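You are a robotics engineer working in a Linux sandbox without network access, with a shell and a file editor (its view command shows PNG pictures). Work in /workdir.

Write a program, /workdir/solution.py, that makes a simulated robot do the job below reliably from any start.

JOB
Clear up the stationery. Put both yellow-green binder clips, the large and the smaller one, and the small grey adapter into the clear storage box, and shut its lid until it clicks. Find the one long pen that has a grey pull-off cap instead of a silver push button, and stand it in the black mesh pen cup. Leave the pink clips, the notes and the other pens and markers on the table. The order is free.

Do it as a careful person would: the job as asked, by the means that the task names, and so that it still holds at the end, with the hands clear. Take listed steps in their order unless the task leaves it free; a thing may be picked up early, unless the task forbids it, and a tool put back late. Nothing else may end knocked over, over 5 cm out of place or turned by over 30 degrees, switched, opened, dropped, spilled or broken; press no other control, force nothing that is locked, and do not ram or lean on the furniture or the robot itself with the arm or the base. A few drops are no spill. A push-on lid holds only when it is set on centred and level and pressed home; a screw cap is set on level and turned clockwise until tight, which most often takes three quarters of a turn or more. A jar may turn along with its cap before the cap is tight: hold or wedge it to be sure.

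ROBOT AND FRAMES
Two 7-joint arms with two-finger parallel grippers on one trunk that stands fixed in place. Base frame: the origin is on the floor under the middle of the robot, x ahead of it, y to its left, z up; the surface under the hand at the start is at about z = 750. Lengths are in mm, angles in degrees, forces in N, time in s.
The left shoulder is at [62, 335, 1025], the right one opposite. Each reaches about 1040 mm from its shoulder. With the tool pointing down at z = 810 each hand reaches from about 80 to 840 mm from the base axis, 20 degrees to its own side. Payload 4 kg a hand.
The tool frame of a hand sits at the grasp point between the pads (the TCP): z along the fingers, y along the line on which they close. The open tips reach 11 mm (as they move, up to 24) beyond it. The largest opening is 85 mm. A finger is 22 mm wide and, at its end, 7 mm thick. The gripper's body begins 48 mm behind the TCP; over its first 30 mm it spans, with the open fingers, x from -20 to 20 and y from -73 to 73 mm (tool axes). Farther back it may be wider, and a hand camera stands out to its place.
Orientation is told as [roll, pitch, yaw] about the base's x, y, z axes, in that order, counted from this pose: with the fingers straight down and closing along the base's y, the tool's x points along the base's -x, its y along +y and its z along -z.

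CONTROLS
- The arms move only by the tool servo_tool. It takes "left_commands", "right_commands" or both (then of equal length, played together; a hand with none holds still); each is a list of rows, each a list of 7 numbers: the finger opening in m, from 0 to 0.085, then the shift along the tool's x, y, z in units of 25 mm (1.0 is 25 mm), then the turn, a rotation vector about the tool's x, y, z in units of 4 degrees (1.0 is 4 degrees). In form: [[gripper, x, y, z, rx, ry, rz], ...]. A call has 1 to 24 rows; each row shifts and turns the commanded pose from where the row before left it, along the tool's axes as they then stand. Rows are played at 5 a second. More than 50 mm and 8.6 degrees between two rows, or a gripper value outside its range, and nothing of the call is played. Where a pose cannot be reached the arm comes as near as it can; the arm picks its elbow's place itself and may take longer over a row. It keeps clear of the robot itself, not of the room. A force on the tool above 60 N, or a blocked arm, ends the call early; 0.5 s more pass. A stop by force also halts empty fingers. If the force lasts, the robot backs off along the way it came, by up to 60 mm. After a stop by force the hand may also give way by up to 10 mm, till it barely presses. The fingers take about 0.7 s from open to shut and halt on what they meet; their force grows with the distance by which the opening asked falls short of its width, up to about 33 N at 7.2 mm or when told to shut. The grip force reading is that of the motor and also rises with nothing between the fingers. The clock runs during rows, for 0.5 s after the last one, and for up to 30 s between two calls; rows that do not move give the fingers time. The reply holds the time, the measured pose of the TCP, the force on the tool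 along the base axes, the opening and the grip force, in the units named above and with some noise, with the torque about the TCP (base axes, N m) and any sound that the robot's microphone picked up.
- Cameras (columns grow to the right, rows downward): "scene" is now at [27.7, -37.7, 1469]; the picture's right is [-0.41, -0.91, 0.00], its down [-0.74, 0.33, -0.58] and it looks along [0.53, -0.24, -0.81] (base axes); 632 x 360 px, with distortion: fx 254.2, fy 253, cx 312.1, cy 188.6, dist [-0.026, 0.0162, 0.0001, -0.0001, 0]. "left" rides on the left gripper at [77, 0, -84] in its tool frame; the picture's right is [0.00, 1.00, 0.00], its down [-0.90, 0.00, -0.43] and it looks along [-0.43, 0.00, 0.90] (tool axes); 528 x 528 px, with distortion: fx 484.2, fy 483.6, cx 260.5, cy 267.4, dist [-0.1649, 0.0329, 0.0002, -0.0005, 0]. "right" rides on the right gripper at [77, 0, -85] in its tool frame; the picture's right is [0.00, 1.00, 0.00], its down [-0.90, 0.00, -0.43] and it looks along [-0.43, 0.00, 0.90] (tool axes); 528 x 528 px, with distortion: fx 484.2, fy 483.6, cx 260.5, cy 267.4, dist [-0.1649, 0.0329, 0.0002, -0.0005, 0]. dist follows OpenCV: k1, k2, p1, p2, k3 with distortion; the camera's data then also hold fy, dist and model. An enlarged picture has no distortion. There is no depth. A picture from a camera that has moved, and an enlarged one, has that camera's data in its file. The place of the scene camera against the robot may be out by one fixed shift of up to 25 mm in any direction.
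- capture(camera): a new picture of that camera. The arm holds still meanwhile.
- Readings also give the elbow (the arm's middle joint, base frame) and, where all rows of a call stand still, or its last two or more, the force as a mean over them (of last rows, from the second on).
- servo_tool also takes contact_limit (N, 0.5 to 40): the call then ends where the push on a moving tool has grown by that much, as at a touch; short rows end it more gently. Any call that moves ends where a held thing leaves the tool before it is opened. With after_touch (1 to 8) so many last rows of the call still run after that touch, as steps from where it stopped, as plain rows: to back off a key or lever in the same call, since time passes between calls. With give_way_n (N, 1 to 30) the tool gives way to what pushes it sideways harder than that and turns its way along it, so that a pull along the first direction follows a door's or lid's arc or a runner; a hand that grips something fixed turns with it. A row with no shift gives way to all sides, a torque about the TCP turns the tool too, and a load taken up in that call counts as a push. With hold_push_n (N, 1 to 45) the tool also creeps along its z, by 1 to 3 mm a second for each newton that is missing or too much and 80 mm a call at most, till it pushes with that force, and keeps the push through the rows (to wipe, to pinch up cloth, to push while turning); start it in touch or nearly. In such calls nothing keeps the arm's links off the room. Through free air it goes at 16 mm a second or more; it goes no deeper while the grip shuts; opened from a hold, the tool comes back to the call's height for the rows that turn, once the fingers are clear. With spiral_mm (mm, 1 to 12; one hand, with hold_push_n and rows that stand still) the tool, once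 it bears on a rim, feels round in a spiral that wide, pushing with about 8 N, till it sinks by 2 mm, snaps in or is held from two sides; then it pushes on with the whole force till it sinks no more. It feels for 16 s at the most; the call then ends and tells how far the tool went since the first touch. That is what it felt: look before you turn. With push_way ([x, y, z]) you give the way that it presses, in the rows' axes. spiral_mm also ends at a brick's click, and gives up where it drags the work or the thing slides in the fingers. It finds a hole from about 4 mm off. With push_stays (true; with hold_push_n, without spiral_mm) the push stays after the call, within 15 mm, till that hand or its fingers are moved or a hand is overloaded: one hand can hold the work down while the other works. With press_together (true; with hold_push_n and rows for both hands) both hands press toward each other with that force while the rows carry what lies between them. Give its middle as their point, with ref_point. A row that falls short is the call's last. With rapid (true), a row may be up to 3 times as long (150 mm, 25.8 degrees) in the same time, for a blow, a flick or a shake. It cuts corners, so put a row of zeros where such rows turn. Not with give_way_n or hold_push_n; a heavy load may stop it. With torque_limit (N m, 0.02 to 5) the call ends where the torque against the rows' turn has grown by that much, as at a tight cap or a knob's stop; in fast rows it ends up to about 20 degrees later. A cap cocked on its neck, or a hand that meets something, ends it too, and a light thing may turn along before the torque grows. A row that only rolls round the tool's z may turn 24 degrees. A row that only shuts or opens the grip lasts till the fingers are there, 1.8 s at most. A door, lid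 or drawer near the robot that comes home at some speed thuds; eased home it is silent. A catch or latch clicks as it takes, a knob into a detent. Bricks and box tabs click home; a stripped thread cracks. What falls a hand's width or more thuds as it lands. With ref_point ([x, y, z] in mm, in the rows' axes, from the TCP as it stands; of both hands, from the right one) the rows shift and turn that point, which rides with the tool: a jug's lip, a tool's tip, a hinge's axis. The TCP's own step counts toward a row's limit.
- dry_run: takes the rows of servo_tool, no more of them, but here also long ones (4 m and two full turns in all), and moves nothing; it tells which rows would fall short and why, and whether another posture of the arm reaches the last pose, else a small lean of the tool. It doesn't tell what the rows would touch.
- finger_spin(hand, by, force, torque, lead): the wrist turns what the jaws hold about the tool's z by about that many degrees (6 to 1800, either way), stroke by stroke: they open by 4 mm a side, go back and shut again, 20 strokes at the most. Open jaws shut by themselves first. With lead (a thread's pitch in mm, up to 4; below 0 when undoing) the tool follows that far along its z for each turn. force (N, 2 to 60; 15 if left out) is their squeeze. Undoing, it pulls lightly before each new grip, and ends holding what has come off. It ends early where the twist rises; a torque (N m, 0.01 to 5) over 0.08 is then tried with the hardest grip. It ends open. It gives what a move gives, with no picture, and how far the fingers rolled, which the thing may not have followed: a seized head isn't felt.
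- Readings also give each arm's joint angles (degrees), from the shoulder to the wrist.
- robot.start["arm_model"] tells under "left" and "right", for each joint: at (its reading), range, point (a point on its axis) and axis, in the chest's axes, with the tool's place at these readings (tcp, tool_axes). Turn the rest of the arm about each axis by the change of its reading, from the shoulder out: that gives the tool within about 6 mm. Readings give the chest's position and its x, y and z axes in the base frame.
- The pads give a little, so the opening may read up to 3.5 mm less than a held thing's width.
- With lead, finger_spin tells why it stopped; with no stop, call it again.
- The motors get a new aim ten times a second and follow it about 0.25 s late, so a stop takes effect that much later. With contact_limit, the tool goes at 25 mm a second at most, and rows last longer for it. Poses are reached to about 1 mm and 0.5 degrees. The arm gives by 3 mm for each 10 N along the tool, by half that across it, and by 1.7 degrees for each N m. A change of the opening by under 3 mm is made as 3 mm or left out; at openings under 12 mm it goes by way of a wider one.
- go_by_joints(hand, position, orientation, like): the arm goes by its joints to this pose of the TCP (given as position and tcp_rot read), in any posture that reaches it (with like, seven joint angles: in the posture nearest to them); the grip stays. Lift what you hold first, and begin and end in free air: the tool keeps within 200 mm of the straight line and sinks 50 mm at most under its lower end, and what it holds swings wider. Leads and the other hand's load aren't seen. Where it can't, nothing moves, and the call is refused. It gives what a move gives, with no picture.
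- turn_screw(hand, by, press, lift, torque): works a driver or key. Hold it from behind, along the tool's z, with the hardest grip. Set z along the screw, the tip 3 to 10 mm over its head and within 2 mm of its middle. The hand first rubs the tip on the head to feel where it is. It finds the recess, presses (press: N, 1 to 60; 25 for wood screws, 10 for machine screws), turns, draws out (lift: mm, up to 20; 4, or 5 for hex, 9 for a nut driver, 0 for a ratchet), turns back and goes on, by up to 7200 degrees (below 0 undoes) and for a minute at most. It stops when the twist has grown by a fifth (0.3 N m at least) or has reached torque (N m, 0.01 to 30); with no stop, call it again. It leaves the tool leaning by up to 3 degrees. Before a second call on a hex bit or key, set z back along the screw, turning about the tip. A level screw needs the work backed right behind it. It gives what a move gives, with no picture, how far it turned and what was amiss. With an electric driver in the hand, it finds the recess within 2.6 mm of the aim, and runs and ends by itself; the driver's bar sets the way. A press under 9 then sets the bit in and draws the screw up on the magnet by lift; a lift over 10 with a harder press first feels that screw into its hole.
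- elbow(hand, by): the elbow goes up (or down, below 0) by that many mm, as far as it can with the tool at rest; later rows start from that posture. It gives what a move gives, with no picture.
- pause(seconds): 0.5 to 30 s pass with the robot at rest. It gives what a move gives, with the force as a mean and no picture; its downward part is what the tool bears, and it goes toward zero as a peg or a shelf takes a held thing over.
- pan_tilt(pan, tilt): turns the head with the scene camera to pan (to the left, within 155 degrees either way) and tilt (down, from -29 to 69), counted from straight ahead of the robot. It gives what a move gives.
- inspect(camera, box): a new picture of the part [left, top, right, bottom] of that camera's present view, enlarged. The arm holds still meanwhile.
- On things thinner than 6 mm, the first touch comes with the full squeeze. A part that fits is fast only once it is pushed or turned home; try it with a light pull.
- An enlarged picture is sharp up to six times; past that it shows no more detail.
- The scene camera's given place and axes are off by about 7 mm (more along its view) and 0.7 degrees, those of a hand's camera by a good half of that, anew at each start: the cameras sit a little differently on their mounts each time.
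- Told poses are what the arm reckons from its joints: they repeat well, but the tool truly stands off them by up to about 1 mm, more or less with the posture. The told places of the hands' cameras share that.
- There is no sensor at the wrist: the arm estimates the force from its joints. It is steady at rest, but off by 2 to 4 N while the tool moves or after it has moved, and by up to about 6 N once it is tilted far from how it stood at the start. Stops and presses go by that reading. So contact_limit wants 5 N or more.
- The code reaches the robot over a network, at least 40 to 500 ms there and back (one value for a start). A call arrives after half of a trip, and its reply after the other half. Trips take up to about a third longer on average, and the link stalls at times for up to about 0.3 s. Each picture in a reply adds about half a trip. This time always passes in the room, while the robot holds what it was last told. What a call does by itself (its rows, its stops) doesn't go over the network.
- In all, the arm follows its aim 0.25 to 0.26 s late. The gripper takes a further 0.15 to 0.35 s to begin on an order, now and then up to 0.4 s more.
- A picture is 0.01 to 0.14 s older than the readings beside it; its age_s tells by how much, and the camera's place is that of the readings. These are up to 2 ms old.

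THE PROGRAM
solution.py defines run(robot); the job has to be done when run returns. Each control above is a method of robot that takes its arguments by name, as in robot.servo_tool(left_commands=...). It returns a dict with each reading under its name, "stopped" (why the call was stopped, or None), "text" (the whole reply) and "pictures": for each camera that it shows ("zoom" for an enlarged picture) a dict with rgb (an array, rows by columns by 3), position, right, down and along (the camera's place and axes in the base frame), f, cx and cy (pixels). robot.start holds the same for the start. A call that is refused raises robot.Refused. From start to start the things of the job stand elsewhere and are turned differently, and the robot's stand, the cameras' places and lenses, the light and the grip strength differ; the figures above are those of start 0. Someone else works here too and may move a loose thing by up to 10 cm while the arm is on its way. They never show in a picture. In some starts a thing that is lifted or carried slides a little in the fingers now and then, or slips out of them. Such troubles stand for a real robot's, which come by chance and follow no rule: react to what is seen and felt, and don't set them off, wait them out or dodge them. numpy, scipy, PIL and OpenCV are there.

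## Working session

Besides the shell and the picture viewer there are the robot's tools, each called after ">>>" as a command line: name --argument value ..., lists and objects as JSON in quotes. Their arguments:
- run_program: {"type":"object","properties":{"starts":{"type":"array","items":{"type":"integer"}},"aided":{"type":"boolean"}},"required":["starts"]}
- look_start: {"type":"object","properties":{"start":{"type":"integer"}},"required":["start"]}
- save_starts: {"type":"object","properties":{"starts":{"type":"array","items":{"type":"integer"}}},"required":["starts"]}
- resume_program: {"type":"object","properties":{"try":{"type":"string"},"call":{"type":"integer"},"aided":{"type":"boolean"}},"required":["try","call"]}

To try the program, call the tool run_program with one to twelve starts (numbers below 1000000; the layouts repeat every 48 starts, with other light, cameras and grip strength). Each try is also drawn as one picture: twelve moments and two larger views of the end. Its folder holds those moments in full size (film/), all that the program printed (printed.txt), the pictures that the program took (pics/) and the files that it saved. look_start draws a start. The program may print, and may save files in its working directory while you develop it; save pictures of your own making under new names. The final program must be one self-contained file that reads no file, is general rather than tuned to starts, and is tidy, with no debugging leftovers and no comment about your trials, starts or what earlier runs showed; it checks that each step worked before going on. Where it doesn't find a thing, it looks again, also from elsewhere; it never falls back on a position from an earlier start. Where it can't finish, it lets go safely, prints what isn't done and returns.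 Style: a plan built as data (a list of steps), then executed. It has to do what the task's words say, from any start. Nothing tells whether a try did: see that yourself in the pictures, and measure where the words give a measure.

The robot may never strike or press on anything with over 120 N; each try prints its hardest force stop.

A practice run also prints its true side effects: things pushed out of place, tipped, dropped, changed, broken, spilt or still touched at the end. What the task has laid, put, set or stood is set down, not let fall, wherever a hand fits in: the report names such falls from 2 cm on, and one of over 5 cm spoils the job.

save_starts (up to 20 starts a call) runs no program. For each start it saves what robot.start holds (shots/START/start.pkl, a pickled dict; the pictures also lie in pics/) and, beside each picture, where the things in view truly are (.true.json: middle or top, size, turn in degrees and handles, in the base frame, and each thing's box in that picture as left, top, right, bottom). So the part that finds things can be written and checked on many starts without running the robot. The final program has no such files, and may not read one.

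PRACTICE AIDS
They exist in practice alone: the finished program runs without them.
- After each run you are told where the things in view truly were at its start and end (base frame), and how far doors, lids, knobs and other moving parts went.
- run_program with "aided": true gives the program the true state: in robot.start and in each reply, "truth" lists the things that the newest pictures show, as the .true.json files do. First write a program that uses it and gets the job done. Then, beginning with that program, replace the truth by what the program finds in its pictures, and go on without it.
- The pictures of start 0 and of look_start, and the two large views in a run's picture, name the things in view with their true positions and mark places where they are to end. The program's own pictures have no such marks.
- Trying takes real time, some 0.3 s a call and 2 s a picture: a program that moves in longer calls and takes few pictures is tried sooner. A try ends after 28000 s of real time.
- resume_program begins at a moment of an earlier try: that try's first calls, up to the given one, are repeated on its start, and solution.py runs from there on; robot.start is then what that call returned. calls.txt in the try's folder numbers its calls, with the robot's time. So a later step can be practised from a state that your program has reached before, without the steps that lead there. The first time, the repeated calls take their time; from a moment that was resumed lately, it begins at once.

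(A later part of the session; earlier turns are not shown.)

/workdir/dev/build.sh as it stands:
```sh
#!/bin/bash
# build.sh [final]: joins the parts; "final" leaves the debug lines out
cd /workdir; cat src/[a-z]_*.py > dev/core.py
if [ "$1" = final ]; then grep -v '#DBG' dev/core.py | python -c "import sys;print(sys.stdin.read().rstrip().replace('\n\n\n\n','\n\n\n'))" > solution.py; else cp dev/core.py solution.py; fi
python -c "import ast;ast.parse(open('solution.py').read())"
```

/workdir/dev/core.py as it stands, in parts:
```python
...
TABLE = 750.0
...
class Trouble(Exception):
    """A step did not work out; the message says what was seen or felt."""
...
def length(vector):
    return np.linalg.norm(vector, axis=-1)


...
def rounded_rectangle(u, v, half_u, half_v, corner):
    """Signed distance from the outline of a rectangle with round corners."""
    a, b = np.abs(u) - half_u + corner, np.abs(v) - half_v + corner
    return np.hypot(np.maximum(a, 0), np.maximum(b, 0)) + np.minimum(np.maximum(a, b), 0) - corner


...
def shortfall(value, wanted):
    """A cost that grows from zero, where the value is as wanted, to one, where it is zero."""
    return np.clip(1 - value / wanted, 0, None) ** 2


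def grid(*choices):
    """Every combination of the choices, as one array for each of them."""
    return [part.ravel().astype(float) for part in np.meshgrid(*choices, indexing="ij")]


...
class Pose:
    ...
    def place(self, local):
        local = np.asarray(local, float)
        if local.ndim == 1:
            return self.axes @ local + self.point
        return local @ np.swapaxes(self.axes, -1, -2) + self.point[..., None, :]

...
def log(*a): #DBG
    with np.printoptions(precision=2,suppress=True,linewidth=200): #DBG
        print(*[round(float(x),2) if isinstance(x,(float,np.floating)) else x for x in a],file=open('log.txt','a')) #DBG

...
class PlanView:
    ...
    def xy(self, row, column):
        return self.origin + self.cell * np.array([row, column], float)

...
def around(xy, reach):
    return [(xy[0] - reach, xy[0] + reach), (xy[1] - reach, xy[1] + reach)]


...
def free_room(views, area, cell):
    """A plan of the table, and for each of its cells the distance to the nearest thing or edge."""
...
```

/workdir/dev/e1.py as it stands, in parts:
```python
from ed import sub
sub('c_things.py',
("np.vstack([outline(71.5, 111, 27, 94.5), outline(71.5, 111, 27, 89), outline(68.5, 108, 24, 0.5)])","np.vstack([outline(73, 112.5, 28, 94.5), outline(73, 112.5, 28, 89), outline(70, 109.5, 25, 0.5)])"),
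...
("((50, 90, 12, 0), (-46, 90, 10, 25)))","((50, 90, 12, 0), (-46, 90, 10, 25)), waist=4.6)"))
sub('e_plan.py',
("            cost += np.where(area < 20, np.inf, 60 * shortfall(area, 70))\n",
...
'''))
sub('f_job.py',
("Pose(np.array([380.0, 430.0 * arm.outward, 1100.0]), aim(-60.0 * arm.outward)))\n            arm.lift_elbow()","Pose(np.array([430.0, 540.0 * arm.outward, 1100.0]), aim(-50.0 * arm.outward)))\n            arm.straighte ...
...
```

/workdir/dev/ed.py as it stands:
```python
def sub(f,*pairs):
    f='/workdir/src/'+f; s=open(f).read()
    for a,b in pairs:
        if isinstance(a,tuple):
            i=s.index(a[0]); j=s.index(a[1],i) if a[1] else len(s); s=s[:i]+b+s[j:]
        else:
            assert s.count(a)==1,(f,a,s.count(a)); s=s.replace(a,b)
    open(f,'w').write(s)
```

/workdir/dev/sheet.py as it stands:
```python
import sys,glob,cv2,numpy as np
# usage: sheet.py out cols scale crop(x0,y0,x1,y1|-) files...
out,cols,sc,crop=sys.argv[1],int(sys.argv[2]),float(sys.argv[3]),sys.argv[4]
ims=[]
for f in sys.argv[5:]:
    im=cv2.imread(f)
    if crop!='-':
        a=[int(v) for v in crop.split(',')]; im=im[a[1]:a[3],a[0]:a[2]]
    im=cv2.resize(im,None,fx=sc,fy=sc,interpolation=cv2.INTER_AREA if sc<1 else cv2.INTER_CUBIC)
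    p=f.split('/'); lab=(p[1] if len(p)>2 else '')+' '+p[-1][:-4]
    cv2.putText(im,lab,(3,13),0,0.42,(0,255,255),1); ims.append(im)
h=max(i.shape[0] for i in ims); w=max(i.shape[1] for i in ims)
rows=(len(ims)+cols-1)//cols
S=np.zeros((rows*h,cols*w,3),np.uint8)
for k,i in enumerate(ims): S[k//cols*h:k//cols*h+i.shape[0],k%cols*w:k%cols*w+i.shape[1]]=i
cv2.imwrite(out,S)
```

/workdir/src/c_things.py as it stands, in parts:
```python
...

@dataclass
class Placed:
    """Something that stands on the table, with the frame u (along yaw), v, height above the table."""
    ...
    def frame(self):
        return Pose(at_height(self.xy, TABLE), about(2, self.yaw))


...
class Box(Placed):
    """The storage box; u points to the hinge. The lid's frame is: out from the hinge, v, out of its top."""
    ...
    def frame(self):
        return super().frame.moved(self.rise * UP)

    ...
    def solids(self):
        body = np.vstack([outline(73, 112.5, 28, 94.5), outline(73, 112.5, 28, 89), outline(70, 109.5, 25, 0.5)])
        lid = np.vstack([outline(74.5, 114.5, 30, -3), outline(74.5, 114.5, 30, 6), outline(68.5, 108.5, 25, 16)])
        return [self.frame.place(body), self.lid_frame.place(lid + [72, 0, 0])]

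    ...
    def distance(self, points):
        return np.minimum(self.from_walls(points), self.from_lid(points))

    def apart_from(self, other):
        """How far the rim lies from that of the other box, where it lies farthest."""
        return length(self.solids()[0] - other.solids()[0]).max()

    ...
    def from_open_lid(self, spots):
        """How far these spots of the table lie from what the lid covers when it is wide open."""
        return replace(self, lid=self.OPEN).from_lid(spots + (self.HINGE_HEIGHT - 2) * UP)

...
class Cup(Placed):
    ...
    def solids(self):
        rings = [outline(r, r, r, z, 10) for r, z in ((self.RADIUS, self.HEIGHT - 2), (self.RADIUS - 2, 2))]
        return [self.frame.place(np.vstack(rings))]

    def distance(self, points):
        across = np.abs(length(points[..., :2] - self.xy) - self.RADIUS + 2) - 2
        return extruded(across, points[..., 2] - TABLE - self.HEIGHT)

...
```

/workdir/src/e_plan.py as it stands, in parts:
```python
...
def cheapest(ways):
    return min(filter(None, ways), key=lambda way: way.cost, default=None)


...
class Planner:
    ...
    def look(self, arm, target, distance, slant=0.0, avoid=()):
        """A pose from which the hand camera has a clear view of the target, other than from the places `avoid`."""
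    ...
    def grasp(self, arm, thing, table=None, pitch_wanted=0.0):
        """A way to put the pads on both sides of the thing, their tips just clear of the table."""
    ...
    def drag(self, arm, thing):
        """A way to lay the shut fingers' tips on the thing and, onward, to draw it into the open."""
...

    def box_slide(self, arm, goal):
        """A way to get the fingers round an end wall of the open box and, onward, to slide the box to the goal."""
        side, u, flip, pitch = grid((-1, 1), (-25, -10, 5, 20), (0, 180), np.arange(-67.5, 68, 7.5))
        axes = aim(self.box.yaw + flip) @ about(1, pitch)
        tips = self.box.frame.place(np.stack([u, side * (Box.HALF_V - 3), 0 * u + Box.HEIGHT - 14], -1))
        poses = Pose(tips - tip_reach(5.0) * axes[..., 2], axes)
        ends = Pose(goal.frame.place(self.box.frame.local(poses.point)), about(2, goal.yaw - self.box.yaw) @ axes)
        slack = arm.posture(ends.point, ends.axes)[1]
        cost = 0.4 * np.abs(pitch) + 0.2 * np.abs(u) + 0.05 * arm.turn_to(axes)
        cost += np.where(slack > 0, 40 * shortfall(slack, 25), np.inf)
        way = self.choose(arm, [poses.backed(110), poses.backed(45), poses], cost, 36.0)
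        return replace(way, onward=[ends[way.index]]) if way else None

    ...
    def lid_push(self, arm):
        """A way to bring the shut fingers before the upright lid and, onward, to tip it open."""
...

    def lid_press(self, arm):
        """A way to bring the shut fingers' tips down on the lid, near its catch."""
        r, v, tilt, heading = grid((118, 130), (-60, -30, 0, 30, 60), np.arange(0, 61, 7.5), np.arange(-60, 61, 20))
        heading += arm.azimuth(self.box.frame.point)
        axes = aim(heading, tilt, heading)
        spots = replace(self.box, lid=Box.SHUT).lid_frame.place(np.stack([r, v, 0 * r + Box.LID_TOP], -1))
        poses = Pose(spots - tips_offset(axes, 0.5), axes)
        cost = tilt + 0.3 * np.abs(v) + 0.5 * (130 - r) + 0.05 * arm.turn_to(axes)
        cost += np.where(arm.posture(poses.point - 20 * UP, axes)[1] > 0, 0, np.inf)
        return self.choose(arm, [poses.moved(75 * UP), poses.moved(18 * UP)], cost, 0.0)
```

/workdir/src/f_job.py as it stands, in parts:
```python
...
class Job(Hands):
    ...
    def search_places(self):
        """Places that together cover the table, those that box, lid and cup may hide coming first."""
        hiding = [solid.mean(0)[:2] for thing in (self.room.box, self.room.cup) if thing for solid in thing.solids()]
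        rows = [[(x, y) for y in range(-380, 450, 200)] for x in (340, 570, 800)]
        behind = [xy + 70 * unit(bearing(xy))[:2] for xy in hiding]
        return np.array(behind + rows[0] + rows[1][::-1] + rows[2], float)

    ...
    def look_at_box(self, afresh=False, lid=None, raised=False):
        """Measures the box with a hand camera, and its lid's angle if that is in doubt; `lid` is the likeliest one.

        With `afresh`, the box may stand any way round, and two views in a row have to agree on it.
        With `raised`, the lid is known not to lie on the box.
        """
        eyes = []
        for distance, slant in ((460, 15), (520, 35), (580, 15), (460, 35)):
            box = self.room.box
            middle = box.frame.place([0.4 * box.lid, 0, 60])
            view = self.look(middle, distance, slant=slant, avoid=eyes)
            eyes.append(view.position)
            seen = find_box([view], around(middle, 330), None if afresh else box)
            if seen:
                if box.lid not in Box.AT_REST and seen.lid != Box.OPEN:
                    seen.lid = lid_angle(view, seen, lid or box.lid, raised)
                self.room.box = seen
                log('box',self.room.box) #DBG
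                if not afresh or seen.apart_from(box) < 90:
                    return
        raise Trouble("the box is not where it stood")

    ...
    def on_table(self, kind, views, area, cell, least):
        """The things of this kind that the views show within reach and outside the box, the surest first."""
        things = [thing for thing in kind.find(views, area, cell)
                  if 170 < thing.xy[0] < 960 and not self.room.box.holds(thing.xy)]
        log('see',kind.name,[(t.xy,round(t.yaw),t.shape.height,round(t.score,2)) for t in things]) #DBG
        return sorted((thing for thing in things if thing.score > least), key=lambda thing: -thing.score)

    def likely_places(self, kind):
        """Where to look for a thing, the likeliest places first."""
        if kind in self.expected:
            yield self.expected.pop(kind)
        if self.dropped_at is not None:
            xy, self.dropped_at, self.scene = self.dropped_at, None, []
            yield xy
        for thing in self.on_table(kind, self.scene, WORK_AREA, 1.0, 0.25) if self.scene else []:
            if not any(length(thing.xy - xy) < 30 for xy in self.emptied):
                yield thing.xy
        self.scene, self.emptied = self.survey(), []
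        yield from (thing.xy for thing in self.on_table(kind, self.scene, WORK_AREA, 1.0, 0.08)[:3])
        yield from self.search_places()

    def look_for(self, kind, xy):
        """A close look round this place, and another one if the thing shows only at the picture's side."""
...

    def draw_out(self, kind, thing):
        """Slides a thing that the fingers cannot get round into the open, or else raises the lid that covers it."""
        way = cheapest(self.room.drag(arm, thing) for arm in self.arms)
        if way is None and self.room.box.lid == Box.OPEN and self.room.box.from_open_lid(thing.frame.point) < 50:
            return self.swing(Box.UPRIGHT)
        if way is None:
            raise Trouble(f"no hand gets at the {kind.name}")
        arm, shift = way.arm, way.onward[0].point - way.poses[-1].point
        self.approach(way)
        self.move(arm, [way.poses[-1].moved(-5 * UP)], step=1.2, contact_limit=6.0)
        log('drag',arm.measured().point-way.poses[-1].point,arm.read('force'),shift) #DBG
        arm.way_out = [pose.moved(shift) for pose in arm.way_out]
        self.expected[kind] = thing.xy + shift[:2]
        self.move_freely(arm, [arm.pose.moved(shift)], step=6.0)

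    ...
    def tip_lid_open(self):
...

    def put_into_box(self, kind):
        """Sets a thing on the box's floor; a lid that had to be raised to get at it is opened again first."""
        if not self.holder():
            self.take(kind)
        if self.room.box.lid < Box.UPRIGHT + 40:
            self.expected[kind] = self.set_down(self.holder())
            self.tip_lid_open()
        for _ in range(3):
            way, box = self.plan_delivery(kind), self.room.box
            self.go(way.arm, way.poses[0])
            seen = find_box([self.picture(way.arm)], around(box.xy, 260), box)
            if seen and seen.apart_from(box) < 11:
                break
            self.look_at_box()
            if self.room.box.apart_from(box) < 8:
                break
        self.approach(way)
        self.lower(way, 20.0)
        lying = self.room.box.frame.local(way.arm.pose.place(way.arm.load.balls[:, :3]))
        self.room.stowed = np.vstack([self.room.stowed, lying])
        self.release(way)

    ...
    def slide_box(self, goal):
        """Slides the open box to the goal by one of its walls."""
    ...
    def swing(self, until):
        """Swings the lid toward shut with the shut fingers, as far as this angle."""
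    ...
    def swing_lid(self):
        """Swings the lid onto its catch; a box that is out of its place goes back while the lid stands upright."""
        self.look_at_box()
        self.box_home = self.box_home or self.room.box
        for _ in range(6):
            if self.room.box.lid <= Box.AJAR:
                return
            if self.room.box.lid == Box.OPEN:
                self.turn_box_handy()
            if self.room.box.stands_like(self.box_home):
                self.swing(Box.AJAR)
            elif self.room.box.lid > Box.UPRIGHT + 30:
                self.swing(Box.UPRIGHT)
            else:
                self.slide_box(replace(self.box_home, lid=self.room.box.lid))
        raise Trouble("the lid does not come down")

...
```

```bash
cd /workdir && cat src/b_arm.py; cat dev/t21.py dev/t23.py
```

```text
# --------------------------------------------------------------------------- the arms

FULL_OPENING = 85.0
ROWS_PER_CALL = 24
CAMERA_PLACE, CAMERA_SIGHT = np.array([77.0, 0.0, -84.0]), np.array([-0.292, 0.0, 0.956])


def tip_reach(opening):
    """How far the finger tips stand beyond the TCP; they advance as they close."""
    return np.sqrt(57.5 ** 2 - (opening / 2 - 5.5) ** 2) - 33.0


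def hand_balls(opening):
    """Balls (x, y, z, radius in tool axes) that cover the hand and the wrist."""
    tip, half = tip_reach(opening), opening / 2
    knee = np.array([np.interp(opening, [0, 32, 85], [56, 61, 66]), np.interp(opening, [0, 32, 85], [-65, -72, -90])])
    outer, inner = np.array([half + 25.5, tip - 46]), np.array([half + 7.5, tip - 39])
    finger = [(x, half + 3.5, tip - z, 3.5) for x in (-7.5, 0, 7.5) for z in (3.5, 9, 15, 22, 29)]
    finger += [(x, half + 9.5, tip - z, 4) for x in (-3.5, 3.5) for z in (11, 18, 25, 32)]
    finger += [(x, *(outer + (knee - outer) * t), 7.5) for x in (-7, 7) for t in np.linspace(0, 1, 6)]
    finger += [(x, *(inner + ([13, -82] - inner) * t), 8.5) for x in (-11, 11) for t in np.linspace(0, 1, 5)]
    finger += [(0, *(knee + ([31, -88] - knee) * t), 9) for t in (0.35, 0.7)] + [(0, 22, -85, 20)]
    body = [(0, 0, -68, 20)] + [(*(27.5 * unit(a)[:2]), -114, 10.5) for a in range(0, 360, 30)]
    body += [(0, 0, z, 39) for z in (-142, -170, -200, -230)] + [(0, 0, -270, 48), (0, 0, -310, 62)]
    body += [(-49, y, z, 10) for y in (-9, 9) for z in (-92, -112)]
    body += [(82, 0, -101, 19), (52, 0, -118, 9)] + [(62, y, -157, 19) for y in (-34, -17, 0, 17, 34)]
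    return np.array(finger + [(x, -y, z, r) for x, y, z, r in finger] + body, float)


def pad_corners(opening):
    return np.array([(x, side * (opening / 2 + y), tip_reach(opening))
                     for x in (-11, 11) for y in (0, 7) for side in (-1, 1)])


class Arm:
    """One arm: its commanded pose, what it can reach, and its moves."""

    def __init__(self, robot, side):
        self.robot, self.side = robot, side
        start = robot.start
        model = start["arm_model"][side]
        joints = np.array(model["point"]) @ np.array(start["chest axes"]) + start["chest position"]
        self.outward = np.sign(joints[0, 1])
        self.shoulder = joints[1]
        self.upper, self.fore = length(joints[3] - joints[1]), length(joints[5] - joints[3])
        self.wrist = length(np.array(model["tcp"]) - model["point"][5])
        first = np.sign(model["axis"][0][2])
        self.signs = np.array([first, 1, -first, 1, -first, 1, -first])
        self.reply = start
        self.pose = self.measured()
        self.opening = FULL_OPENING
        self.load, self.parked = None, False
        self.way_out, self.heard, self.missed = [], [], []
        self.camera_shift, self.camera_trust = np.zeros(3), 0.4

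    def read(self, name):
        return self.reply[f"{self.side}_{name}"]

    def measured(self):
        axes = Rotation.from_euler("xyz", self.read("tcp_rot"), degrees=True).as_matrix() @ aim(180.0)
        return Pose(np.array(self.read("position"), float), axes)

    def posture(self, points, axes):
        """Joint angles with the elbow up, and how many mm or degrees they keep from the arm's limits."""
        wrist = points - self.wrist * axes[..., 2]
        ray = wrist - self.shoulder
        span, a, b = length(ray), self.upper, self.fore
        bend = np.arccos(np.clip((span ** 2 - a ** 2 - b ** 2) / (2 * a * b), -1, 1))
        lean = np.degrees(np.arccos(ray[..., 2] / span) - np.arctan2(b * np.sin(bend), a + b * np.cos(bend)))
        forearm = about(2, bearing(ray)) @ about(1, lean + np.degrees(bend))
        rest = np.swapaxes(forearm, -1, -2) @ axes @ about(2, 180.0)
        flip = np.where(rest[..., 0, 2] < 0, -1.0, 1.0)
        fifth = np.degrees(np.arctan2(flip * rest[..., 1, 2], flip * rest[..., 0, 2]))
        sixth = flip * np.degrees(np.arccos(np.clip(rest[..., 2, 2], -1, 1)))
        last = np.degrees(np.arctan2(flip * rest[..., 2, 1], -flip * rest[..., 2, 0]))
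        joints = np.stack([bearing(ray), lean, 0 * lean, np.degrees(bend), fifth, sixth, last], -1) * self.signs
        past_trunk = np.min([length((self.shoulder + t * ray)[..., :2]) for t in (0.4, 0.55, 0.7, 0.85, 1.0)], 0)
        slack = np.min([a + b - 6 - span, span - 275, 113 - np.abs(sixth), 168 - np.abs(last),
                        past_trunk - 170, wrist[..., 2] - TABLE - 120], axis=0)
        return joints, slack

    def reluctance(self, poses):
        """A cost for poses like those that the arm has failed to get to."""
        wrists = poses.backed(self.wrist).point
        return sum(80 * shortfall(length(wrists - pose.backed(self.wrist).point), 220) for pose in self.missed)

    def balls(self):
        hand = hand_balls(self.load.width if self.load else self.opening)
        return np.vstack([hand, self.load.balls]) if self.load else hand

    def turn_to(self, axes):
        return np.degrees(np.arccos(np.clip(((axes * self.pose.axes).sum((-1, -2)) - 1) / 2, -1, 1)))

    def azimuth(self, point):
        return bearing(point - self.shoulder)

    def eased(self, pose):
        """The pose, with the tool tilted about the TCP just enough to bring the wrist within reach."""
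        for _ in range(45):
            ray = pose.backed(self.wrist).point - self.shoulder
            beyond = length(ray) - np.clip(length(ray), 300, self.upper + self.fore - 20)
            axis = np.cross(pose.axes[:, 2], ray)
            if beyond == 0 or length(axis) < 1:
                break
            pose = Pose(pose.point, turn(2 * np.sign(beyond) * axis / length(axis)) @ pose.axes)
        return pose

    def sweep(self, a, b):
        """Poses from a to b in a straight line, turning the way round that the last joint allows."""
        ends = []
        for pose in (a, b):
            facing, tilt, heading = unaim(pose.axes)
            ends.append(np.array([wrap(facing - self.azimuth(pose.point)), *(tilt * unit(heading)[:2])]))
        count = int(np.ceil(max(length(b.point - a.point) / 200, np.abs(ends[1] - ends[0]).max() / 50)))
        way = []
        for t in np.arange(1, count) / max(count, 1):
            point, now = a.point + (b.point - a.point) * t, ends[0] + (ends[1] - ends[0]) * t
            way.append(self.eased(Pose(point, aim(now[0] + self.azimuth(point), length(now[1:]), bearing(now[1:])))))
        return way + [b]

    def rows(self, poses, start):
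        rows = []
        for a, b in zip([start] + poses, poses):
            rotvec = Rotation.from_matrix(a.axes.T @ b.axes).as_rotvec(degrees=True)
            rows.append([float(v) for v in (self.opening / 1000, *a.local(b.point) / 25, *rotvec / 4)])
        return rows

    def can_follow(self, way):
        """Whether the robot itself finds that the arm can follow this way from its present posture."""
        try:
            reply = self.robot.dry_run(**{f"{self.side}_commands": self.rows(way[:ROWS_PER_CALL], self.pose)})
        except self.robot.Refused:
            return False
        if any("fall short" in key for key in reply): log('DRY',self.side,self.read('joint angles'),self.posture(self.pose.point,self.pose.axes)[0],'->',self.posture(way[-1].point,way[-1].axes),reply['text'][:700].replace('\n',' | ')) #DBG
        return not any("fall short" in key for key in reply)

    def note(self, reply):
        self.reply = reply
        if reply.get("heard"):
            self.heard.append(str(reply["heard"]))
            log('HEARD',reply['heard'],reply['clock']) #DBG

    def follow(self, way, step=45.0, step_angle=8.0, give=5.0, **guards):
        """Servo along the way. Returns why the move ended early, or None."""
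        poses = sampled([self.pose] + way, step, step_angle)
        for first in range(0, len(poses), ROWS_PER_CALL):
            part = poses[first:first + ROWS_PER_CALL]
            self.note(self.robot.servo_tool(**{f"{self.side}_commands": self.rows(part, self.pose)}, **guards))
            self.pose, there = part[-1], self.measured()
            off = max(length(there.point - self.pose.point), 2 * angle_between(there.axes, self.pose.axes))
            short = off > give + 0.8 * length(self.read("force"))
            if self.reply["stopped"] or short:
                log('STOP',self.side,str(self.reply['stopped'])[:90],there.point-self.pose.point,self.read('force'),self.read('width')) #DBG
                self.pose = there
                return self.reply["stopped"] or "the arm fell short"
        return None

    def straighten(self):
        """Brings the arm back into the posture that the plans assume, where it has drifted far from that."""
        drift = np.abs(self.posture(self.pose.point, self.pose.axes)[0] - self.read("joint angles"))
        if drift.max() > 50:
            log('straighten',self.side,self.read('joint angles')) #DBG
            self.swing(self.pose)
            log('  now',self.read('joint angles')) #DBG

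    def swing(self, pose):
        """Goes by the joints into the elbow-up posture at this pose. Returns whether it got there."""
        angles = Rotation.from_matrix(pose.axes @ aim(180.0).T).as_euler("xyz", degrees=True)
        try:
            self.note(self.robot.go_by_joints(hand=self.side, position=pose.point.tolist(), orientation=angles.tolist(),
                                              like=self.posture(pose.point, pose.axes)[0].tolist()))
        except self.robot.Refused:
            import sys; log('REFUSED',str(sys.exc_info()[1])[:300]) #DBG
            return False
        self.pose = self.measured()
        return not self.reply["stopped"]

    def grip(self, opening):
        """Drives the fingers to this opening and returns the width that they stop at."""
        self.opening = float(opening)
        self.note(self.robot.servo_tool(**{f"{self.side}_commands": self.rows([self.pose] * 3, self.pose)}))
        return self.read("width")

import core,pickle,sys,time,types
from core import *
core.log=lambda *a:None
st=pickle.load(open('../shots/0/start.pkl','rb'))
robot=types.SimpleNamespace(start=st); arms=[Arm(robot,s) for s in('left','right')]
rng=np.random.default_rng(int(sys.argv[1]))
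c=lambda w:'%4.0f'%w.cost if w else '  --'
cases=[(Box(np.array([759.,-101]),-161.),np.array([585.,-101]),-88.,ADAPTER)]
while len(cases)<int(sys.argv[2]):
    b=Box(np.array([rng.uniform(575,890),rng.uniform(-295,-45)]),rng.uniform(-180,180))
    xy=b.frame.place([rng.uniform(115,225),rng.uniform(-115,115),0])[:2]
    if 230<xy[0]<790: cases.append((b,xy,rng.uniform(-180,180),[ADAPTER,LARGE_CLIP][rng.integers(2)]))
for b,xy,yaw,shape in cases:
    t=Thing(xy,yaw,shape); P=Planner(b); U=Planner(replace(b,lid=Box.UPRIGHT))
    g0=cheapest(P.grasp(a,t) for a in arms); d=cheapest(P.drag(a,t) for a in arms)
    out=[]
    for a in arms:
        g=U.grasp(a,t); out.append(c(g)+'>'+c(g and U.into_box(a,Load.gripped(t,g)))+'/'+c(g and P.into_box(a,Load.gripped(t,g))))
    print(np.round(b.xy),'%5.0f'%b.yaw,np.round(b.frame.local(at_height(xy,0))[:2]),'A' if shape is ADAPTER else 'C','grasp',c(g0),'drag',c(d),'| up',out,flush=True)
import core,glob,sys
from core import *
from pics import load
core.log=lambda *a:None
T=np.array([585.,-101])
for d,last in(('024_start40',126),('025_start40',138),('025_start88',125),('025_start136',104)):
    for f in sorted(glob.glob(f'../runs/{d}/pics/*.png')):
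        n=int(f.split('/')[-1][:3])
        if n>last or n<5 or 'scene' in f: continue
        v=View(load(f)); px=v.project(at_height(T,761))
        if v.margin(px)<12 or (at_height(T,761)-v.position)@v.axes[:,2]<0: continue
        A=[a for a in find_adapters([v],around(T,120),0.6 if 'zoom' not in f else 1.0) if length(a.xy-T)<(15 if 'zoom' not in f else 40)]
        ray=at_height(T,761)-v.position
        print(d[4:],f[-13:-4].split('/')[-1],px.round(),'dist %.0f slant %.0f'%(length(ray),np.degrees(np.arccos(-ray[2]/length(ray)))),[(round(a.score,2),a.dbg) for a in A])
```

```bash
cd /workdir && ls runs | tail -20; ls runs/024_start40 runs/024_start40/film; ls shots | tr '\n' ' '; diff <(grep -v '#DBG' dev/core.py) dev/final_v1.py | head -150
```

```text
023_start32
023_start33
023_start34
023_start35
023_start36
023_start37
023_start38
024_start39
024_start40
024_start41
024_start42
024_start43
024_start44
024_start45
024_start46
024_start47
025_start136
025_start40
025_start44
025_start88
runs/024_start40:
calls.txt
film
film.png
pics
printed.txt
solution.py

runs/024_start40/film:
00_0s.png
01_12s.png
02_32s.png
03_50s.png
04_68s.png
05_87s.png
06_112s.png
07_136s.png
08_174s.png
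09_208s.png
10_245s.png
11_287s.png
0 1 10 11 12 13 14 15 16 17 18 19 2 20 21 22 23 24 25 26 27 28 29 3 4 5 6 7 8 9 141d140
< 
391,394d389
<     def from_open_lid(self, spots):
<         """How far these spots of the table lie from what the lid covers when it is wide open."""
<         return replace(self, lid=self.OPEN).from_lid(spots + (self.HINGE_HEIGHT - 2) * UP)
< 
1093,1104d1087
<     def lid_push(self, arm):
<         """A way to bring the shut fingers before the upright lid and, onward, to tip it open."""
<         u, v, tilt, heading = grid((-15, 10), (-60, -30, 0, 30, 60), np.arange(0, 61, 10), np.arange(-60, 61, 20))
<         heading += arm.azimuth(self.box.frame.point)
<         axes = aim(heading, tilt, heading)
<         starts, ends = (Pose(self.box.frame.place(np.stack(tips, -1)) - tips_offset(axes, 0.5), axes)
<                         for tips in ((u, v, 0 * v + 205), (0 * u + 160, v, 0 * v + 170)))
<         cost = tilt + 0.3 * np.abs(v) + 0.05 * arm.turn_to(axes)
<         cost += np.where(arm.posture(ends.point, axes)[1] > 0, 0, np.inf)
<         way = self.choose(arm, [starts.moved(65 * UP), starts], cost, 0.0)
<         return replace(way, onward=[ends[way.index]]) if way else None
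< 
1391c1374
<         """Slides a thing that the fingers cannot get round into the open, or else raises the lid that covers it."""
---
>         """Slides a thing that the fingers cannot get round into the open, under their tips."""
1393,1394d1375
<         if way is None and self.room.box.lid == Box.OPEN and self.room.box.from_open_lid(thing.frame.point) < 50:
<             return self.swing(Box.UPRIGHT)
1407c1388
<         for _ in range(7):
---
>         for _ in range(6):
1409c1390
<             if drawn < 3 and (way is None or way.cost > HAND_OVER_COST + 100):
---
>             if drawn < 2 and (way is None or way.cost > HAND_OVER_COST + 100):
1449d1429
<             costs += 300 * shortfall(self.room.box.from_open_lid(spots), 90)
1472,1483d1451
<     def tip_lid_open(self):
<         way = cheapest(self.room.lid_push(arm) for arm in self.arms)
<         if way is None:
<             raise Trouble("no hand gets before the lid")
<         self.approach(way)
<         self.move_freely(way.arm, way.poses[-1:], **FEELING)
<         self.move(way.arm, way.onward, step=5.0, contact_limit=12.0)
<         way.arm.way_out = []
<         self.look_at_box(lid=Box.OPEN)
<         if self.room.box.lid < Box.UPRIGHT + 40:
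<             raise Trouble("the lid does not fall open")
< 
1485,1490d1452
<         """Sets a thing on the box's floor; a lid that had to be raised to get at it is opened again first."""
<         if not self.holder():
<             self.take(kind)
<         if self.room.box.lid < Box.UPRIGHT + 40:
<             self.expected[kind] = self.set_down(self.holder())
<             self.tip_lid_open()
1562a1525,1526
>         self.look_at_box()
>         box = self.box_home = self.room.box if self.box_home is None else replace(self.box_home, lid=self.room.box.lid)
1564c1528
<             turned = replace(self.box_home, yaw=self.box_home.yaw + spin, lid=Box.OPEN)
---
>             turned = replace(box, yaw=box.yaw + spin)
1574,1575d1537
<         self.look_at_box()
<         self.box_home = self.box_home or self.room.box
1591,1592c1553
<         if self.room.box.lid > Box.AJAR:
<             self.swing_lid()
---
>         self.swing_lid()
1687d1647
< 
```

>>> look_start --start 40

```text
clock: 0.0
left_position: [421.8, 183.6, 1134.0]
left_tcp_rot: [-0.1, -0.1, 0.0]
left_force: [0.0, 0.0, 0.0]
left_ft_torque: [0.0, 0.0, 0.0]
left_width: 85.2
left_gripper_force: 0.0
left_joint angles: [-20.1, 18.5, -60.2, 77.4, 16.0, 92.9, 142.0]
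left_elbow: [177.9, 381.9, 1426.1]
right_position: [334.0, -173.0, 1219.9]
right_tcp_rot: [0.0, 0.0, 0.0]
right_force: [0.0, 0.0, 0.0]
right_ft_torque: [0.0, 0.0, 0.0]
right_width: 85.2
right_gripper_force: 0.1
right_joint angles: [30.6, 1.7, 1.1, 72.8, 0.0, 105.5, 150.5]
right_elbow: [74.0, -327.9, 1444.9]
chest position: [-0.1, 0.2, 1024.8]
chest axes: [[1.0, -0.0002, 0.0], [0.0002, 1.0, 0.0], [0.0, 0.0, 1.0]]
head pan, tilt: [24.3, 55.8]
pictures: runs/026_start40/pics/000_scene.png, runs/026_start40/pics/000_right.png, runs/026_start40/pics/000_left.png
```

View /workdir/runs/024_start40/film.png

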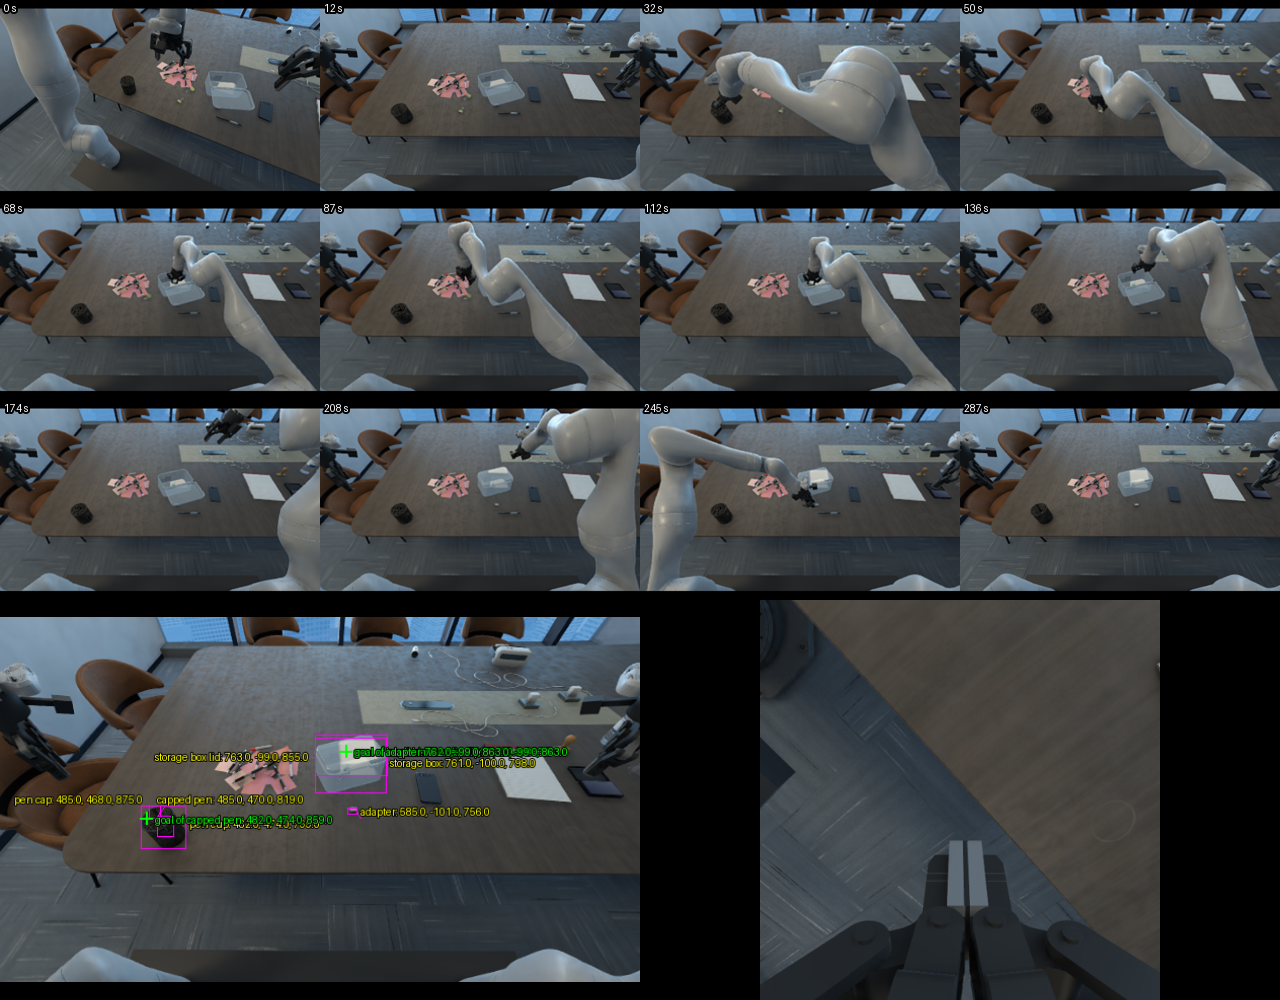

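```bash
cd /workdir; cat runs/024_start40/printed.txt | head -40; ls runs/024_start40/pics | head -60
```

```text
put the adapter into the box: no hand gets at the adapter
put the adapter into the box: no hand gets at the adapter
put the adapter into the box: no hand gets at the adapter
put the adapter into the box: no hand gets at the adapter
put the adapter into the box: no hand gets at the adapter
put the adapter into the box: no hand gets at the adapter
Not done: put the adapter into the box
000_left.json
000_left.png
000_right.json
000_right.png
000_scene.json
000_scene.png
008_scene.json
008_scene.png
009_zoom.json
009_zoom.png
010_zoom.json
010_zoom.png
011_zoom.json
011_zoom.png
012_zoom.json
012_zoom.png
013_zoom.json
013_zoom.png
017_right.json
017_right.png
022_right.json
022_right.png
026_right.json
026_right.png
032_right.json
032_right.png
042_right.json
042_right.png
055_right.json
055_right.png
059_right.json
059_right.png
065_right.json
065_right.png
075_right.json
075_right.png
088_right.json
088_right.png
092_zoom.json
092_zoom.png
093_zoom.json
093_zoom.png
094_zoom.json
094_zoom.png
095_zoom.json
095_zoom.png
096_zoom.json
096_zoom.png
100_right.json
100_right.png
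103_right.json
103_right.png
106_right.json
106_right.png
110_right.json
110_right.png
113_right.json
113_right.png
116_right.json
116_right.png
```

```bash
cd /workdir && cp dev/final_v1.py solution.py && cd dev && python3 t23.py 2>&1 | cut -c1-200; cat pics.py
```

```text
start40 012_zoom [169. 307.] dist 903 slant 38 []
start40 017_right [213. 266.] dist 547 slant 24 [(0.4, [23.64, 18.96, 0.9, 0.24, -0.11, -0.06, -0.03])]
start40 042_right [317. 467.] dist 347 slant 41 []
start40 055_right [185. 410.] dist 380 slant 31 []
start40 059_right [421. 474.] dist 337 slant 41 []
start40 075_right [354. 437.] dist 335 slant 38 []
start40 088_right [184. 411.] dist 379 slant 31 []
start40 095_zoom [169. 307.] dist 903 slant 38 []
start40 103_right [101. 347.] dist 290 slant 29 [(0.26, [24.96, 21.36, 0.81, 0.39, -0.11, -0.06, 0.05])]
start40 106_right [250. 194.] dist 254 slant 5 [(0.38, [23.16, 17.76, 0.94, 0.24, -0.11, -0.06, -0.05])]
start40 110_right [254. 192.] dist 254 slant 5 [(0.38, [23.16, 17.76, 0.93, 0.24, -0.11, -0.06, -0.05])]
start40 113_right [254. 192.] dist 254 slant 5 [(0.38, [23.16, 17.76, 0.94, 0.24, -0.11, -0.06, -0.05])]
start40 116_right [255. 194.] dist 254 slant 5 [(0.38, [23.16, 17.76, 0.93, 0.24, -0.11, -0.06, -0.05])]
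start40 119_right [254. 192.] dist 254 slant 5 [(0.38, [23.16, 17.76, 0.93, 0.24, -0.11, -0.06, -0.05])]
start40 123_right [254. 193.] dist 254 slant 5 [(0.38, [23.16, 17.76, 0.93, 0.24, -0.11, -0.06, -0.04])]
start40 126_right [220. 276.] dist 533 slant 24 [(0.38, [23.93, 19.2, 0.91, 0.22, -0.12, -0.06, -0.04])]
start40 012_zoom [170. 305.] dist 903 slant 38 []
start40 017_right [183. 281.] dist 511 slant 12 [(0.4, [23.16, 18.36, 0.92, 0.26, -0.12, -0.06, -0.05])]
start40 041_right [319. 468.] dist 348 slant 40 []
start40 054_right [188. 411.] dist 380 slant 31 []
start40 058_right [424. 474.] dist 338 slant 42 []
start40 074_right [354. 437.] dist 336 slant 37 []
start40 087_right [187. 411.] dist 379 slant 32 []
start40 094_zoom [170. 305.] dist 903 slant 38 []
start40 102_right [105. 347.] dist 291 slant 29 [(0.26, [24.96, 21.96, 0.83, 0.4, -0.12, -0.06, -0.01])]
start40 135_left [445.  49.] dist 276 slant 23 [(0.25, [26.15, 18.93, 0.93, 0.33, -0.14, -0.09, -0.02])]
start40 138_left [249. 207.] dist 255 slant 6 [(0.27, [24.36, 18.36, 0.95, 0.23, -0.13, -0.09, -0.06])]
start88 012_zoom [168. 306.] dist 903 slant 38 []
start88 017_right [191. 273.] dist 518 slant 12 [(0.6, [23.16, 17.76, 0.93, 0.25, -0.09, -0.02, -0.04])]
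start88 041_right [351. 450.] dist 338 slant 39 []
start88 054_right [187. 407.] dist 378 slant 31 []
start88 058_right [427. 470.] dist 336 slant 41 []
start88 087_right [184. 407.] dist 378 slant 31 []
start88 095_zoom [168. 306.] dist 903 slant 38 []
start88 103_right [102. 342.] dist 290 slant 29 [(0.5, [24.96, 21.36, 0.82, 0.4, -0.09, -0.03, -0.02])]
start88 106_right [250. 191.] dist 254 slant 5 [(0.54, [23.19, 17.69, 0.92, 0.22, -0.09, -0.03, -0.05])]
start88 122_right [279. 332.] dist 515 slant 15 [(0.93, [23.76, 18.96, 0.93, 0.84, -0.06, -0.01, -0.24])]
start88 125_right [251. 190.] dist 255 slant 5 [(0.91, [23.4, 17.8, 0.93, 0.84, -0.06, -0.0, -0.36])]
start136 011_zoom [169. 305.] dist 903 slant 38 []
start136 016_right [198. 281.] dist 516 slant 13 [(0.5, [23.76, 17.76, 0.94, 0.24, -0.11, -0.03, -0.04])]
start136 040_right [319. 468.] dist 348 slant 41 []
start136 053_right [185. 412.] dist 378 slant 31 []
start136 057_right [422. 478.] dist 338 slant 42 []
start136 073_right [354. 437.] dist 337 slant 38 []
start136 086_right [185. 411.] dist 380 slant 32 []
start136 093_zoom [169. 305.] dist 903 slant 38 []
start136 101_right [102. 349.] dist 291 slant 29 [(0.33, [24.36, 21.96, 0.86, 0.4, -0.11, -0.03, -0.04])]
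start136 104_right [250. 197.] dist 255 slant 5 [(0.45, [23.16, 17.76, 0.93, 0.24, -0.11, -0.03, -0.05])]
import json,cv2,numpy as np
def load(path):
    d=json.load(open(path[:-4]+'.json')); d['rgb']=cv2.imread(path)[:,:,::-1].copy()
    for k in('position','right','down','along'): d[k]=np.array(d[k],float)
    return d
def project(d,P):
    Q=P-d['position']; z=Q@d['along']; x=Q@d['right']/z; y=Q@d['down']/z
    if 'dist' in d:
        k1,k2,p1,p2,k3=d['dist']; r=x*x+y*y; g=1+r*(k1+r*(k2+r*k3))
        x,y=x*g+2*p1*x*y+p2*(r+2*x*x),y*g+p1*(r+2*y*y)+2*p2*x*y
    return np.stack([d['f']*x+d['cx'],d.get('fy',d['f'])*y+d['cy']],-1)
def plane(d,o,a,b,ra,rb,s,grid=20):
    A,B=np.meshgrid(np.arange(ra[0],ra[1],1/s),np.arange(rb[0],rb[1],1/s))
    uv=project(d,np.array(o)+A[...,None]*np.array(a)+B[...,None]*np.array(b)).astype(np.float32)
    im=cv2.remap(d['rgb'],uv[...,0],uv[...,1],cv2.INTER_CUBIC)[:,:,::-1].copy()
    if grid:
        ov=im.copy()
        for x in range(-400,400,grid):
            if ra[0]<=x<ra[1]: cv2.line(ov,(int((x-ra[0])*s),0),(int((x-ra[0])*s),9999),(0,255,255),1); cv2.putText(im,str(x),(int((x-ra[0])*s)+2,12),0,.35,(0,255,0))
            if rb[0]<=x<rb[1]: cv2.line(ov,(0,int((x-rb[0])*s)),(9999,int((x-rb[0])*s)),(0,255,255),1); cv2.putText(im,str(x),(2,int((x-rb[0])*s)-2),0,.35,(0,255,0))
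        im=cv2.addWeighted(im,.75,ov,.25,0)
    return im

def mosaic(pics,z=752,x=(180,1150),y=(-600,650),s=1.0):
    X,Y=np.meshgrid(np.arange(x[1],x[0],-1/s),np.arange(y[1],y[0],-1/s),indexing='ij')
    P=np.stack([X,Y,np.full_like(X,z)],-1); out=np.zeros(X.shape+(3,),np.uint8); best=np.zeros(X.shape)
    for d in pics:
        uv=project(d,P).astype(np.float32); h,w=d['rgb'].shape[:2]
        m=np.minimum(np.minimum(uv[...,0],w-1-uv[...,0]),np.minimum(uv[...,1],h-1-uv[...,1]))
        im=cv2.remap(d['rgb'],uv[...,0],uv[...,1],cv2.INTER_LINEAR); k=m>best; out[k]=im[k]; best[k]=m[k]
    return out
```

```bash
cd /workdir && python3 dev/sheet.py viz/s.png 3 0.8 - runs/024_start40/pics/017_right.png runs/024_start40/pics/106_right.png runs/024_start40/pics/055_right.png runs/025_start88/pics/017_right.png runs/025_start40/pics/138_left.png runs/024_start40/pics/012_zoom.png
```

```text
(no output)
```

View /workdir/viz/s.png

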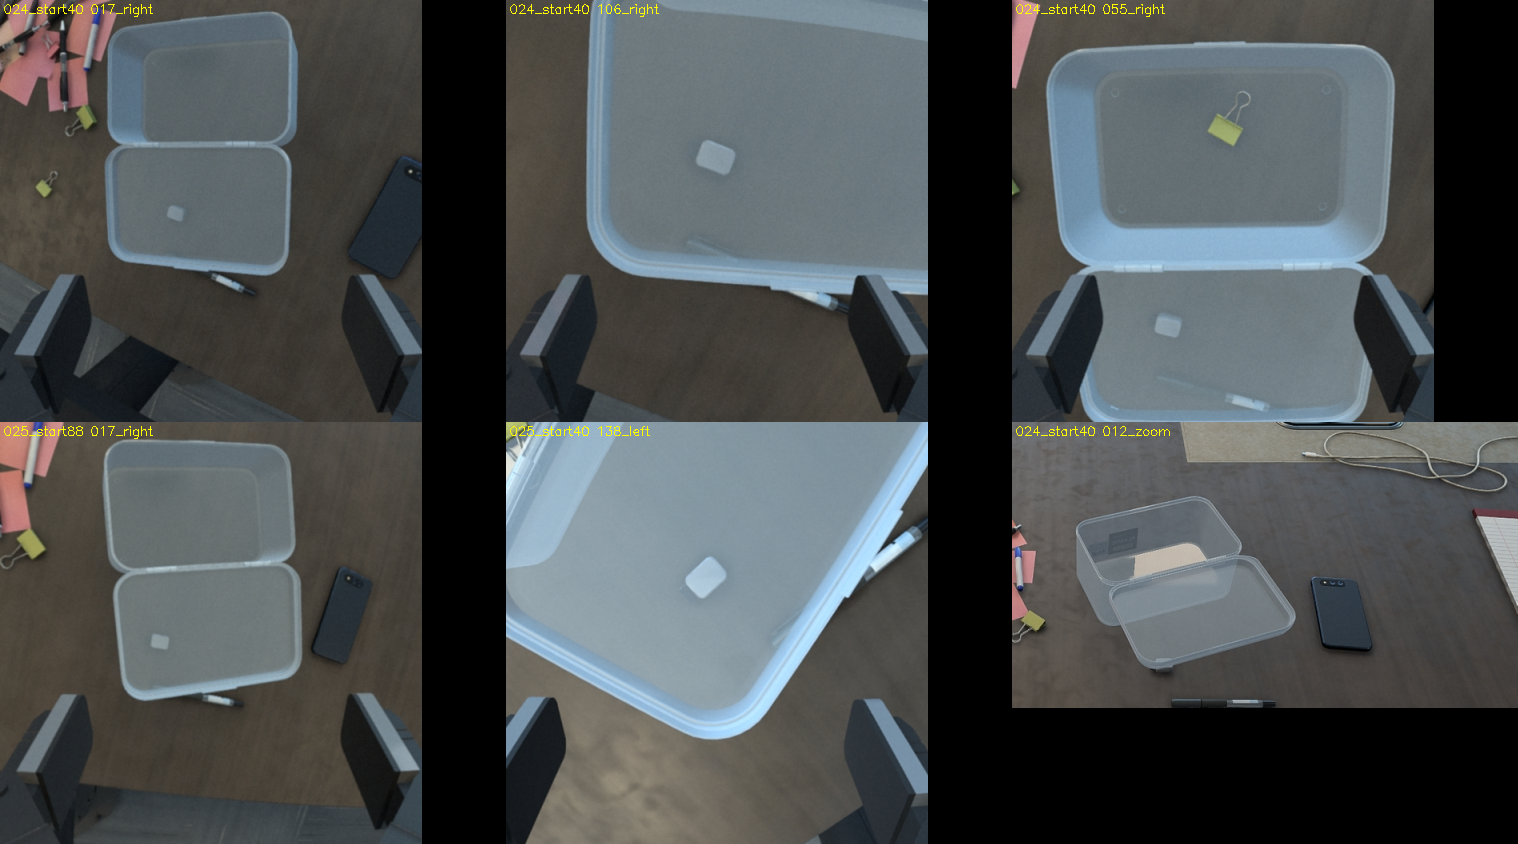

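```bash
cd /workdir/dev && cat > e2.py <<'EOF'
from ed import sub
sub('c_things.py',
 (('    def from_open_lid(self, spots):','@dataclass\nclass Cup'),
'''    def from_floor(self, xy, lid=False):
        """How far these places of the table lie from the box's floor or, with `lid`, from under the wide open lid."""
        u, v = np.moveaxis((xy - self.xy) @ self.frame.axes[:2, :2], -1, 0)
        return rounded_rectangle(u - 2 * self.HALF_U * lid, v, self.HALF_U, self.HALF_V, 27)

    def holds(self, xy):
        return self.from_floor(xy) < 0

    def covers(self, xy):
        return self.lid == self.OPEN and self.from_floor(xy, lid=True) < 15


'''))
sub('e_plan.py',
 (('    def lid_push(self, arm):','    def lid_press(self, arm):'),''),
 ('    def box_slide(self, arm, goal):','''    def box_aside(self, thing, table, eye):
        """Places for the open box at which its lid leaves the thing free, those with the barest way there first."""
        plan, free = table
        spots, taken = plan.points[::4, ::4].reshape(-1, 3), free[::4, ::4].ravel() == 0
        sights = spots + np.linspace(0, Box.HEIGHT, 12)[:, None, None] * (eye - spots) / (eye[2] - TABLE)
        risk = np.where(self.box.distance(sights).min(0) < 8, 0.1, taken) * ~self.box.holds(spots[:, :2])
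        goals = []
        for u, v, spin in zip(*grid(np.arange(-150, 1, 25), np.arange(-150, 151, 25), np.arange(-30, 31, 15))):
            stages = [Box(self.box.frame.place([t * u, t * v, 0])[:2], self.box.yaw + t * spin) for t in (0.3, 0.6, 1)]
            goal = stages[-1]
            room = min(goal.from_floor(thing.xy), goal.from_floor(thing.xy, lid=True))
            rim = self.cup.solids()[0] if self.cup else thing.frame.point[None]
            if room > 40 and all(box.from_floor(thing.xy) > 35 and box.distance(rim).min() > 25 for box in stages):
                swept = np.min([box.from_floor(spots[:, :2]) for box in stages], 0) < 14
                goals.append((0.2 * goal.apart_from(self.box) + 2 * risk[swept].sum() + 100 * shortfall(room, 85)
                              + max(length(goal.xy) - 820, 0), goal))
        log('aside',[(round(c),g.xy,round(g.yaw)) for c,g in sorted(goals,key=lambda pair:pair[0])[:5]]) #DBG
        return [goal for _, goal in sorted(goals, key=lambda pair: pair[0])]

    def box_slide(self, arm, goal):'''))
sub('f_job.py',
 (('    def tip_lid_open(self):','        for _ in range(3):\n            way, box = self.plan_delivery'),
  '    def put_into_box(self, kind):\n'),
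 ('''        """Slides a thing that the fingers cannot get round into the open, or else raises the lid that covers it."""
        way = cheapest(self.room.drag(arm, thing) for arm in self.arms)
        if way is None and self.room.box.lid == Box.OPEN and self.room.box.from_open_lid(thing.frame.point) < 50:
            return self.swing(Box.UPRIGHT)
        if way is None:
            raise Trouble(f"no hand gets at the {kind.name}")
''','''        """Slides a thing that the fingers cannot get round into the open, or else the box away from it."""
        way = cheapest(self.room.drag(arm, thing) for arm in self.arms)
        if way is None:
            return self.uncover(kind, thing)
'''),
 ('    def draw_out(self, kind, thing):','''    def uncover(self, kind, thing):
        """Slides the box aside over bare table, where its open lid keeps the hands from the thing."""
        box = self.room.box
        if box.lid == Box.OPEN and box.from_floor(thing.xy, lid=True) < 60:
            view = self.look(box.frame.place([-20, 0, 60]), 560)
            for goal in self.room.box_aside(thing, free_room([view], around(box.xy, 330), 2.0), view.position)[:15]:
                then = replace(self.room, box=goal)
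                if any(self.room.box_slide(arm, goal) for arm in self.arms) and any(
                        then.grasp(arm, thing, None, kind.pitch) for arm in self.arms):
                    self.box_home = self.box_home or box
                    return self.slide_box(goal)
        raise Trouble(f"no hand gets at the {kind.name}")

    def draw_out(self, kind, thing):'''),
 ('300 * shortfall(self.room.box.from_open_lid(spots), 90)','300 * shortfall(self.room.box.from_floor(spots[:, :2], lid=True), 90)'),
 ('''        things = [thing for thing in kind.find(views, area, cell)
                  if 170 < thing.xy[0] < 960 and not self.room.box.holds(thing.xy)]
''','''        box = self.room.box
        things = [replace(thing, score=thing.score ** 0.5) if box.covers(thing.xy) else thing
                  for thing in kind.find(views, area, cell) if 170 < thing.xy[0] < 960 and not box.holds(thing.xy)]
'''),
 ('''        """The things of this kind that the views show within reach and outside the box, the surest first."""''',
  '''        """The things of this kind that the views show within reach and outside the box, the surest first.

        Those under the open lid show only dimly, and are judged more mildly.
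        """'''),
 ('''        yield from self.search_places()

''','''        if self.room.box.lid == Box.OPEN:
            yield from self.room.box.frame.place([(2 * Box.HALF_U, v, 0) for v in (-55, 55)])[:, :2]
        yield from self.search_places()

'''),
)
EOF
python3 e2.py && cd .. && dev/build.sh && grep -n "from_open_lid\|holds(" src/*.py
```

```text
src/c_things.py:78:    def holds(self, xy):
src/e_plan.py:214:        risk = np.where(self.box.distance(sights).min(0) < 8, 0.1, taken) * ~self.box.holds(spots[:, :2])
src/f_job.py:238:                  for thing in kind.find(views, area, cell) if 170 < thing.xy[0] < 960 and not box.holds(thing.xy)]
src/f_job.py:407:        return sum(box.holds(thing.xy) and thing.score > 0.3 for thing in things)
```

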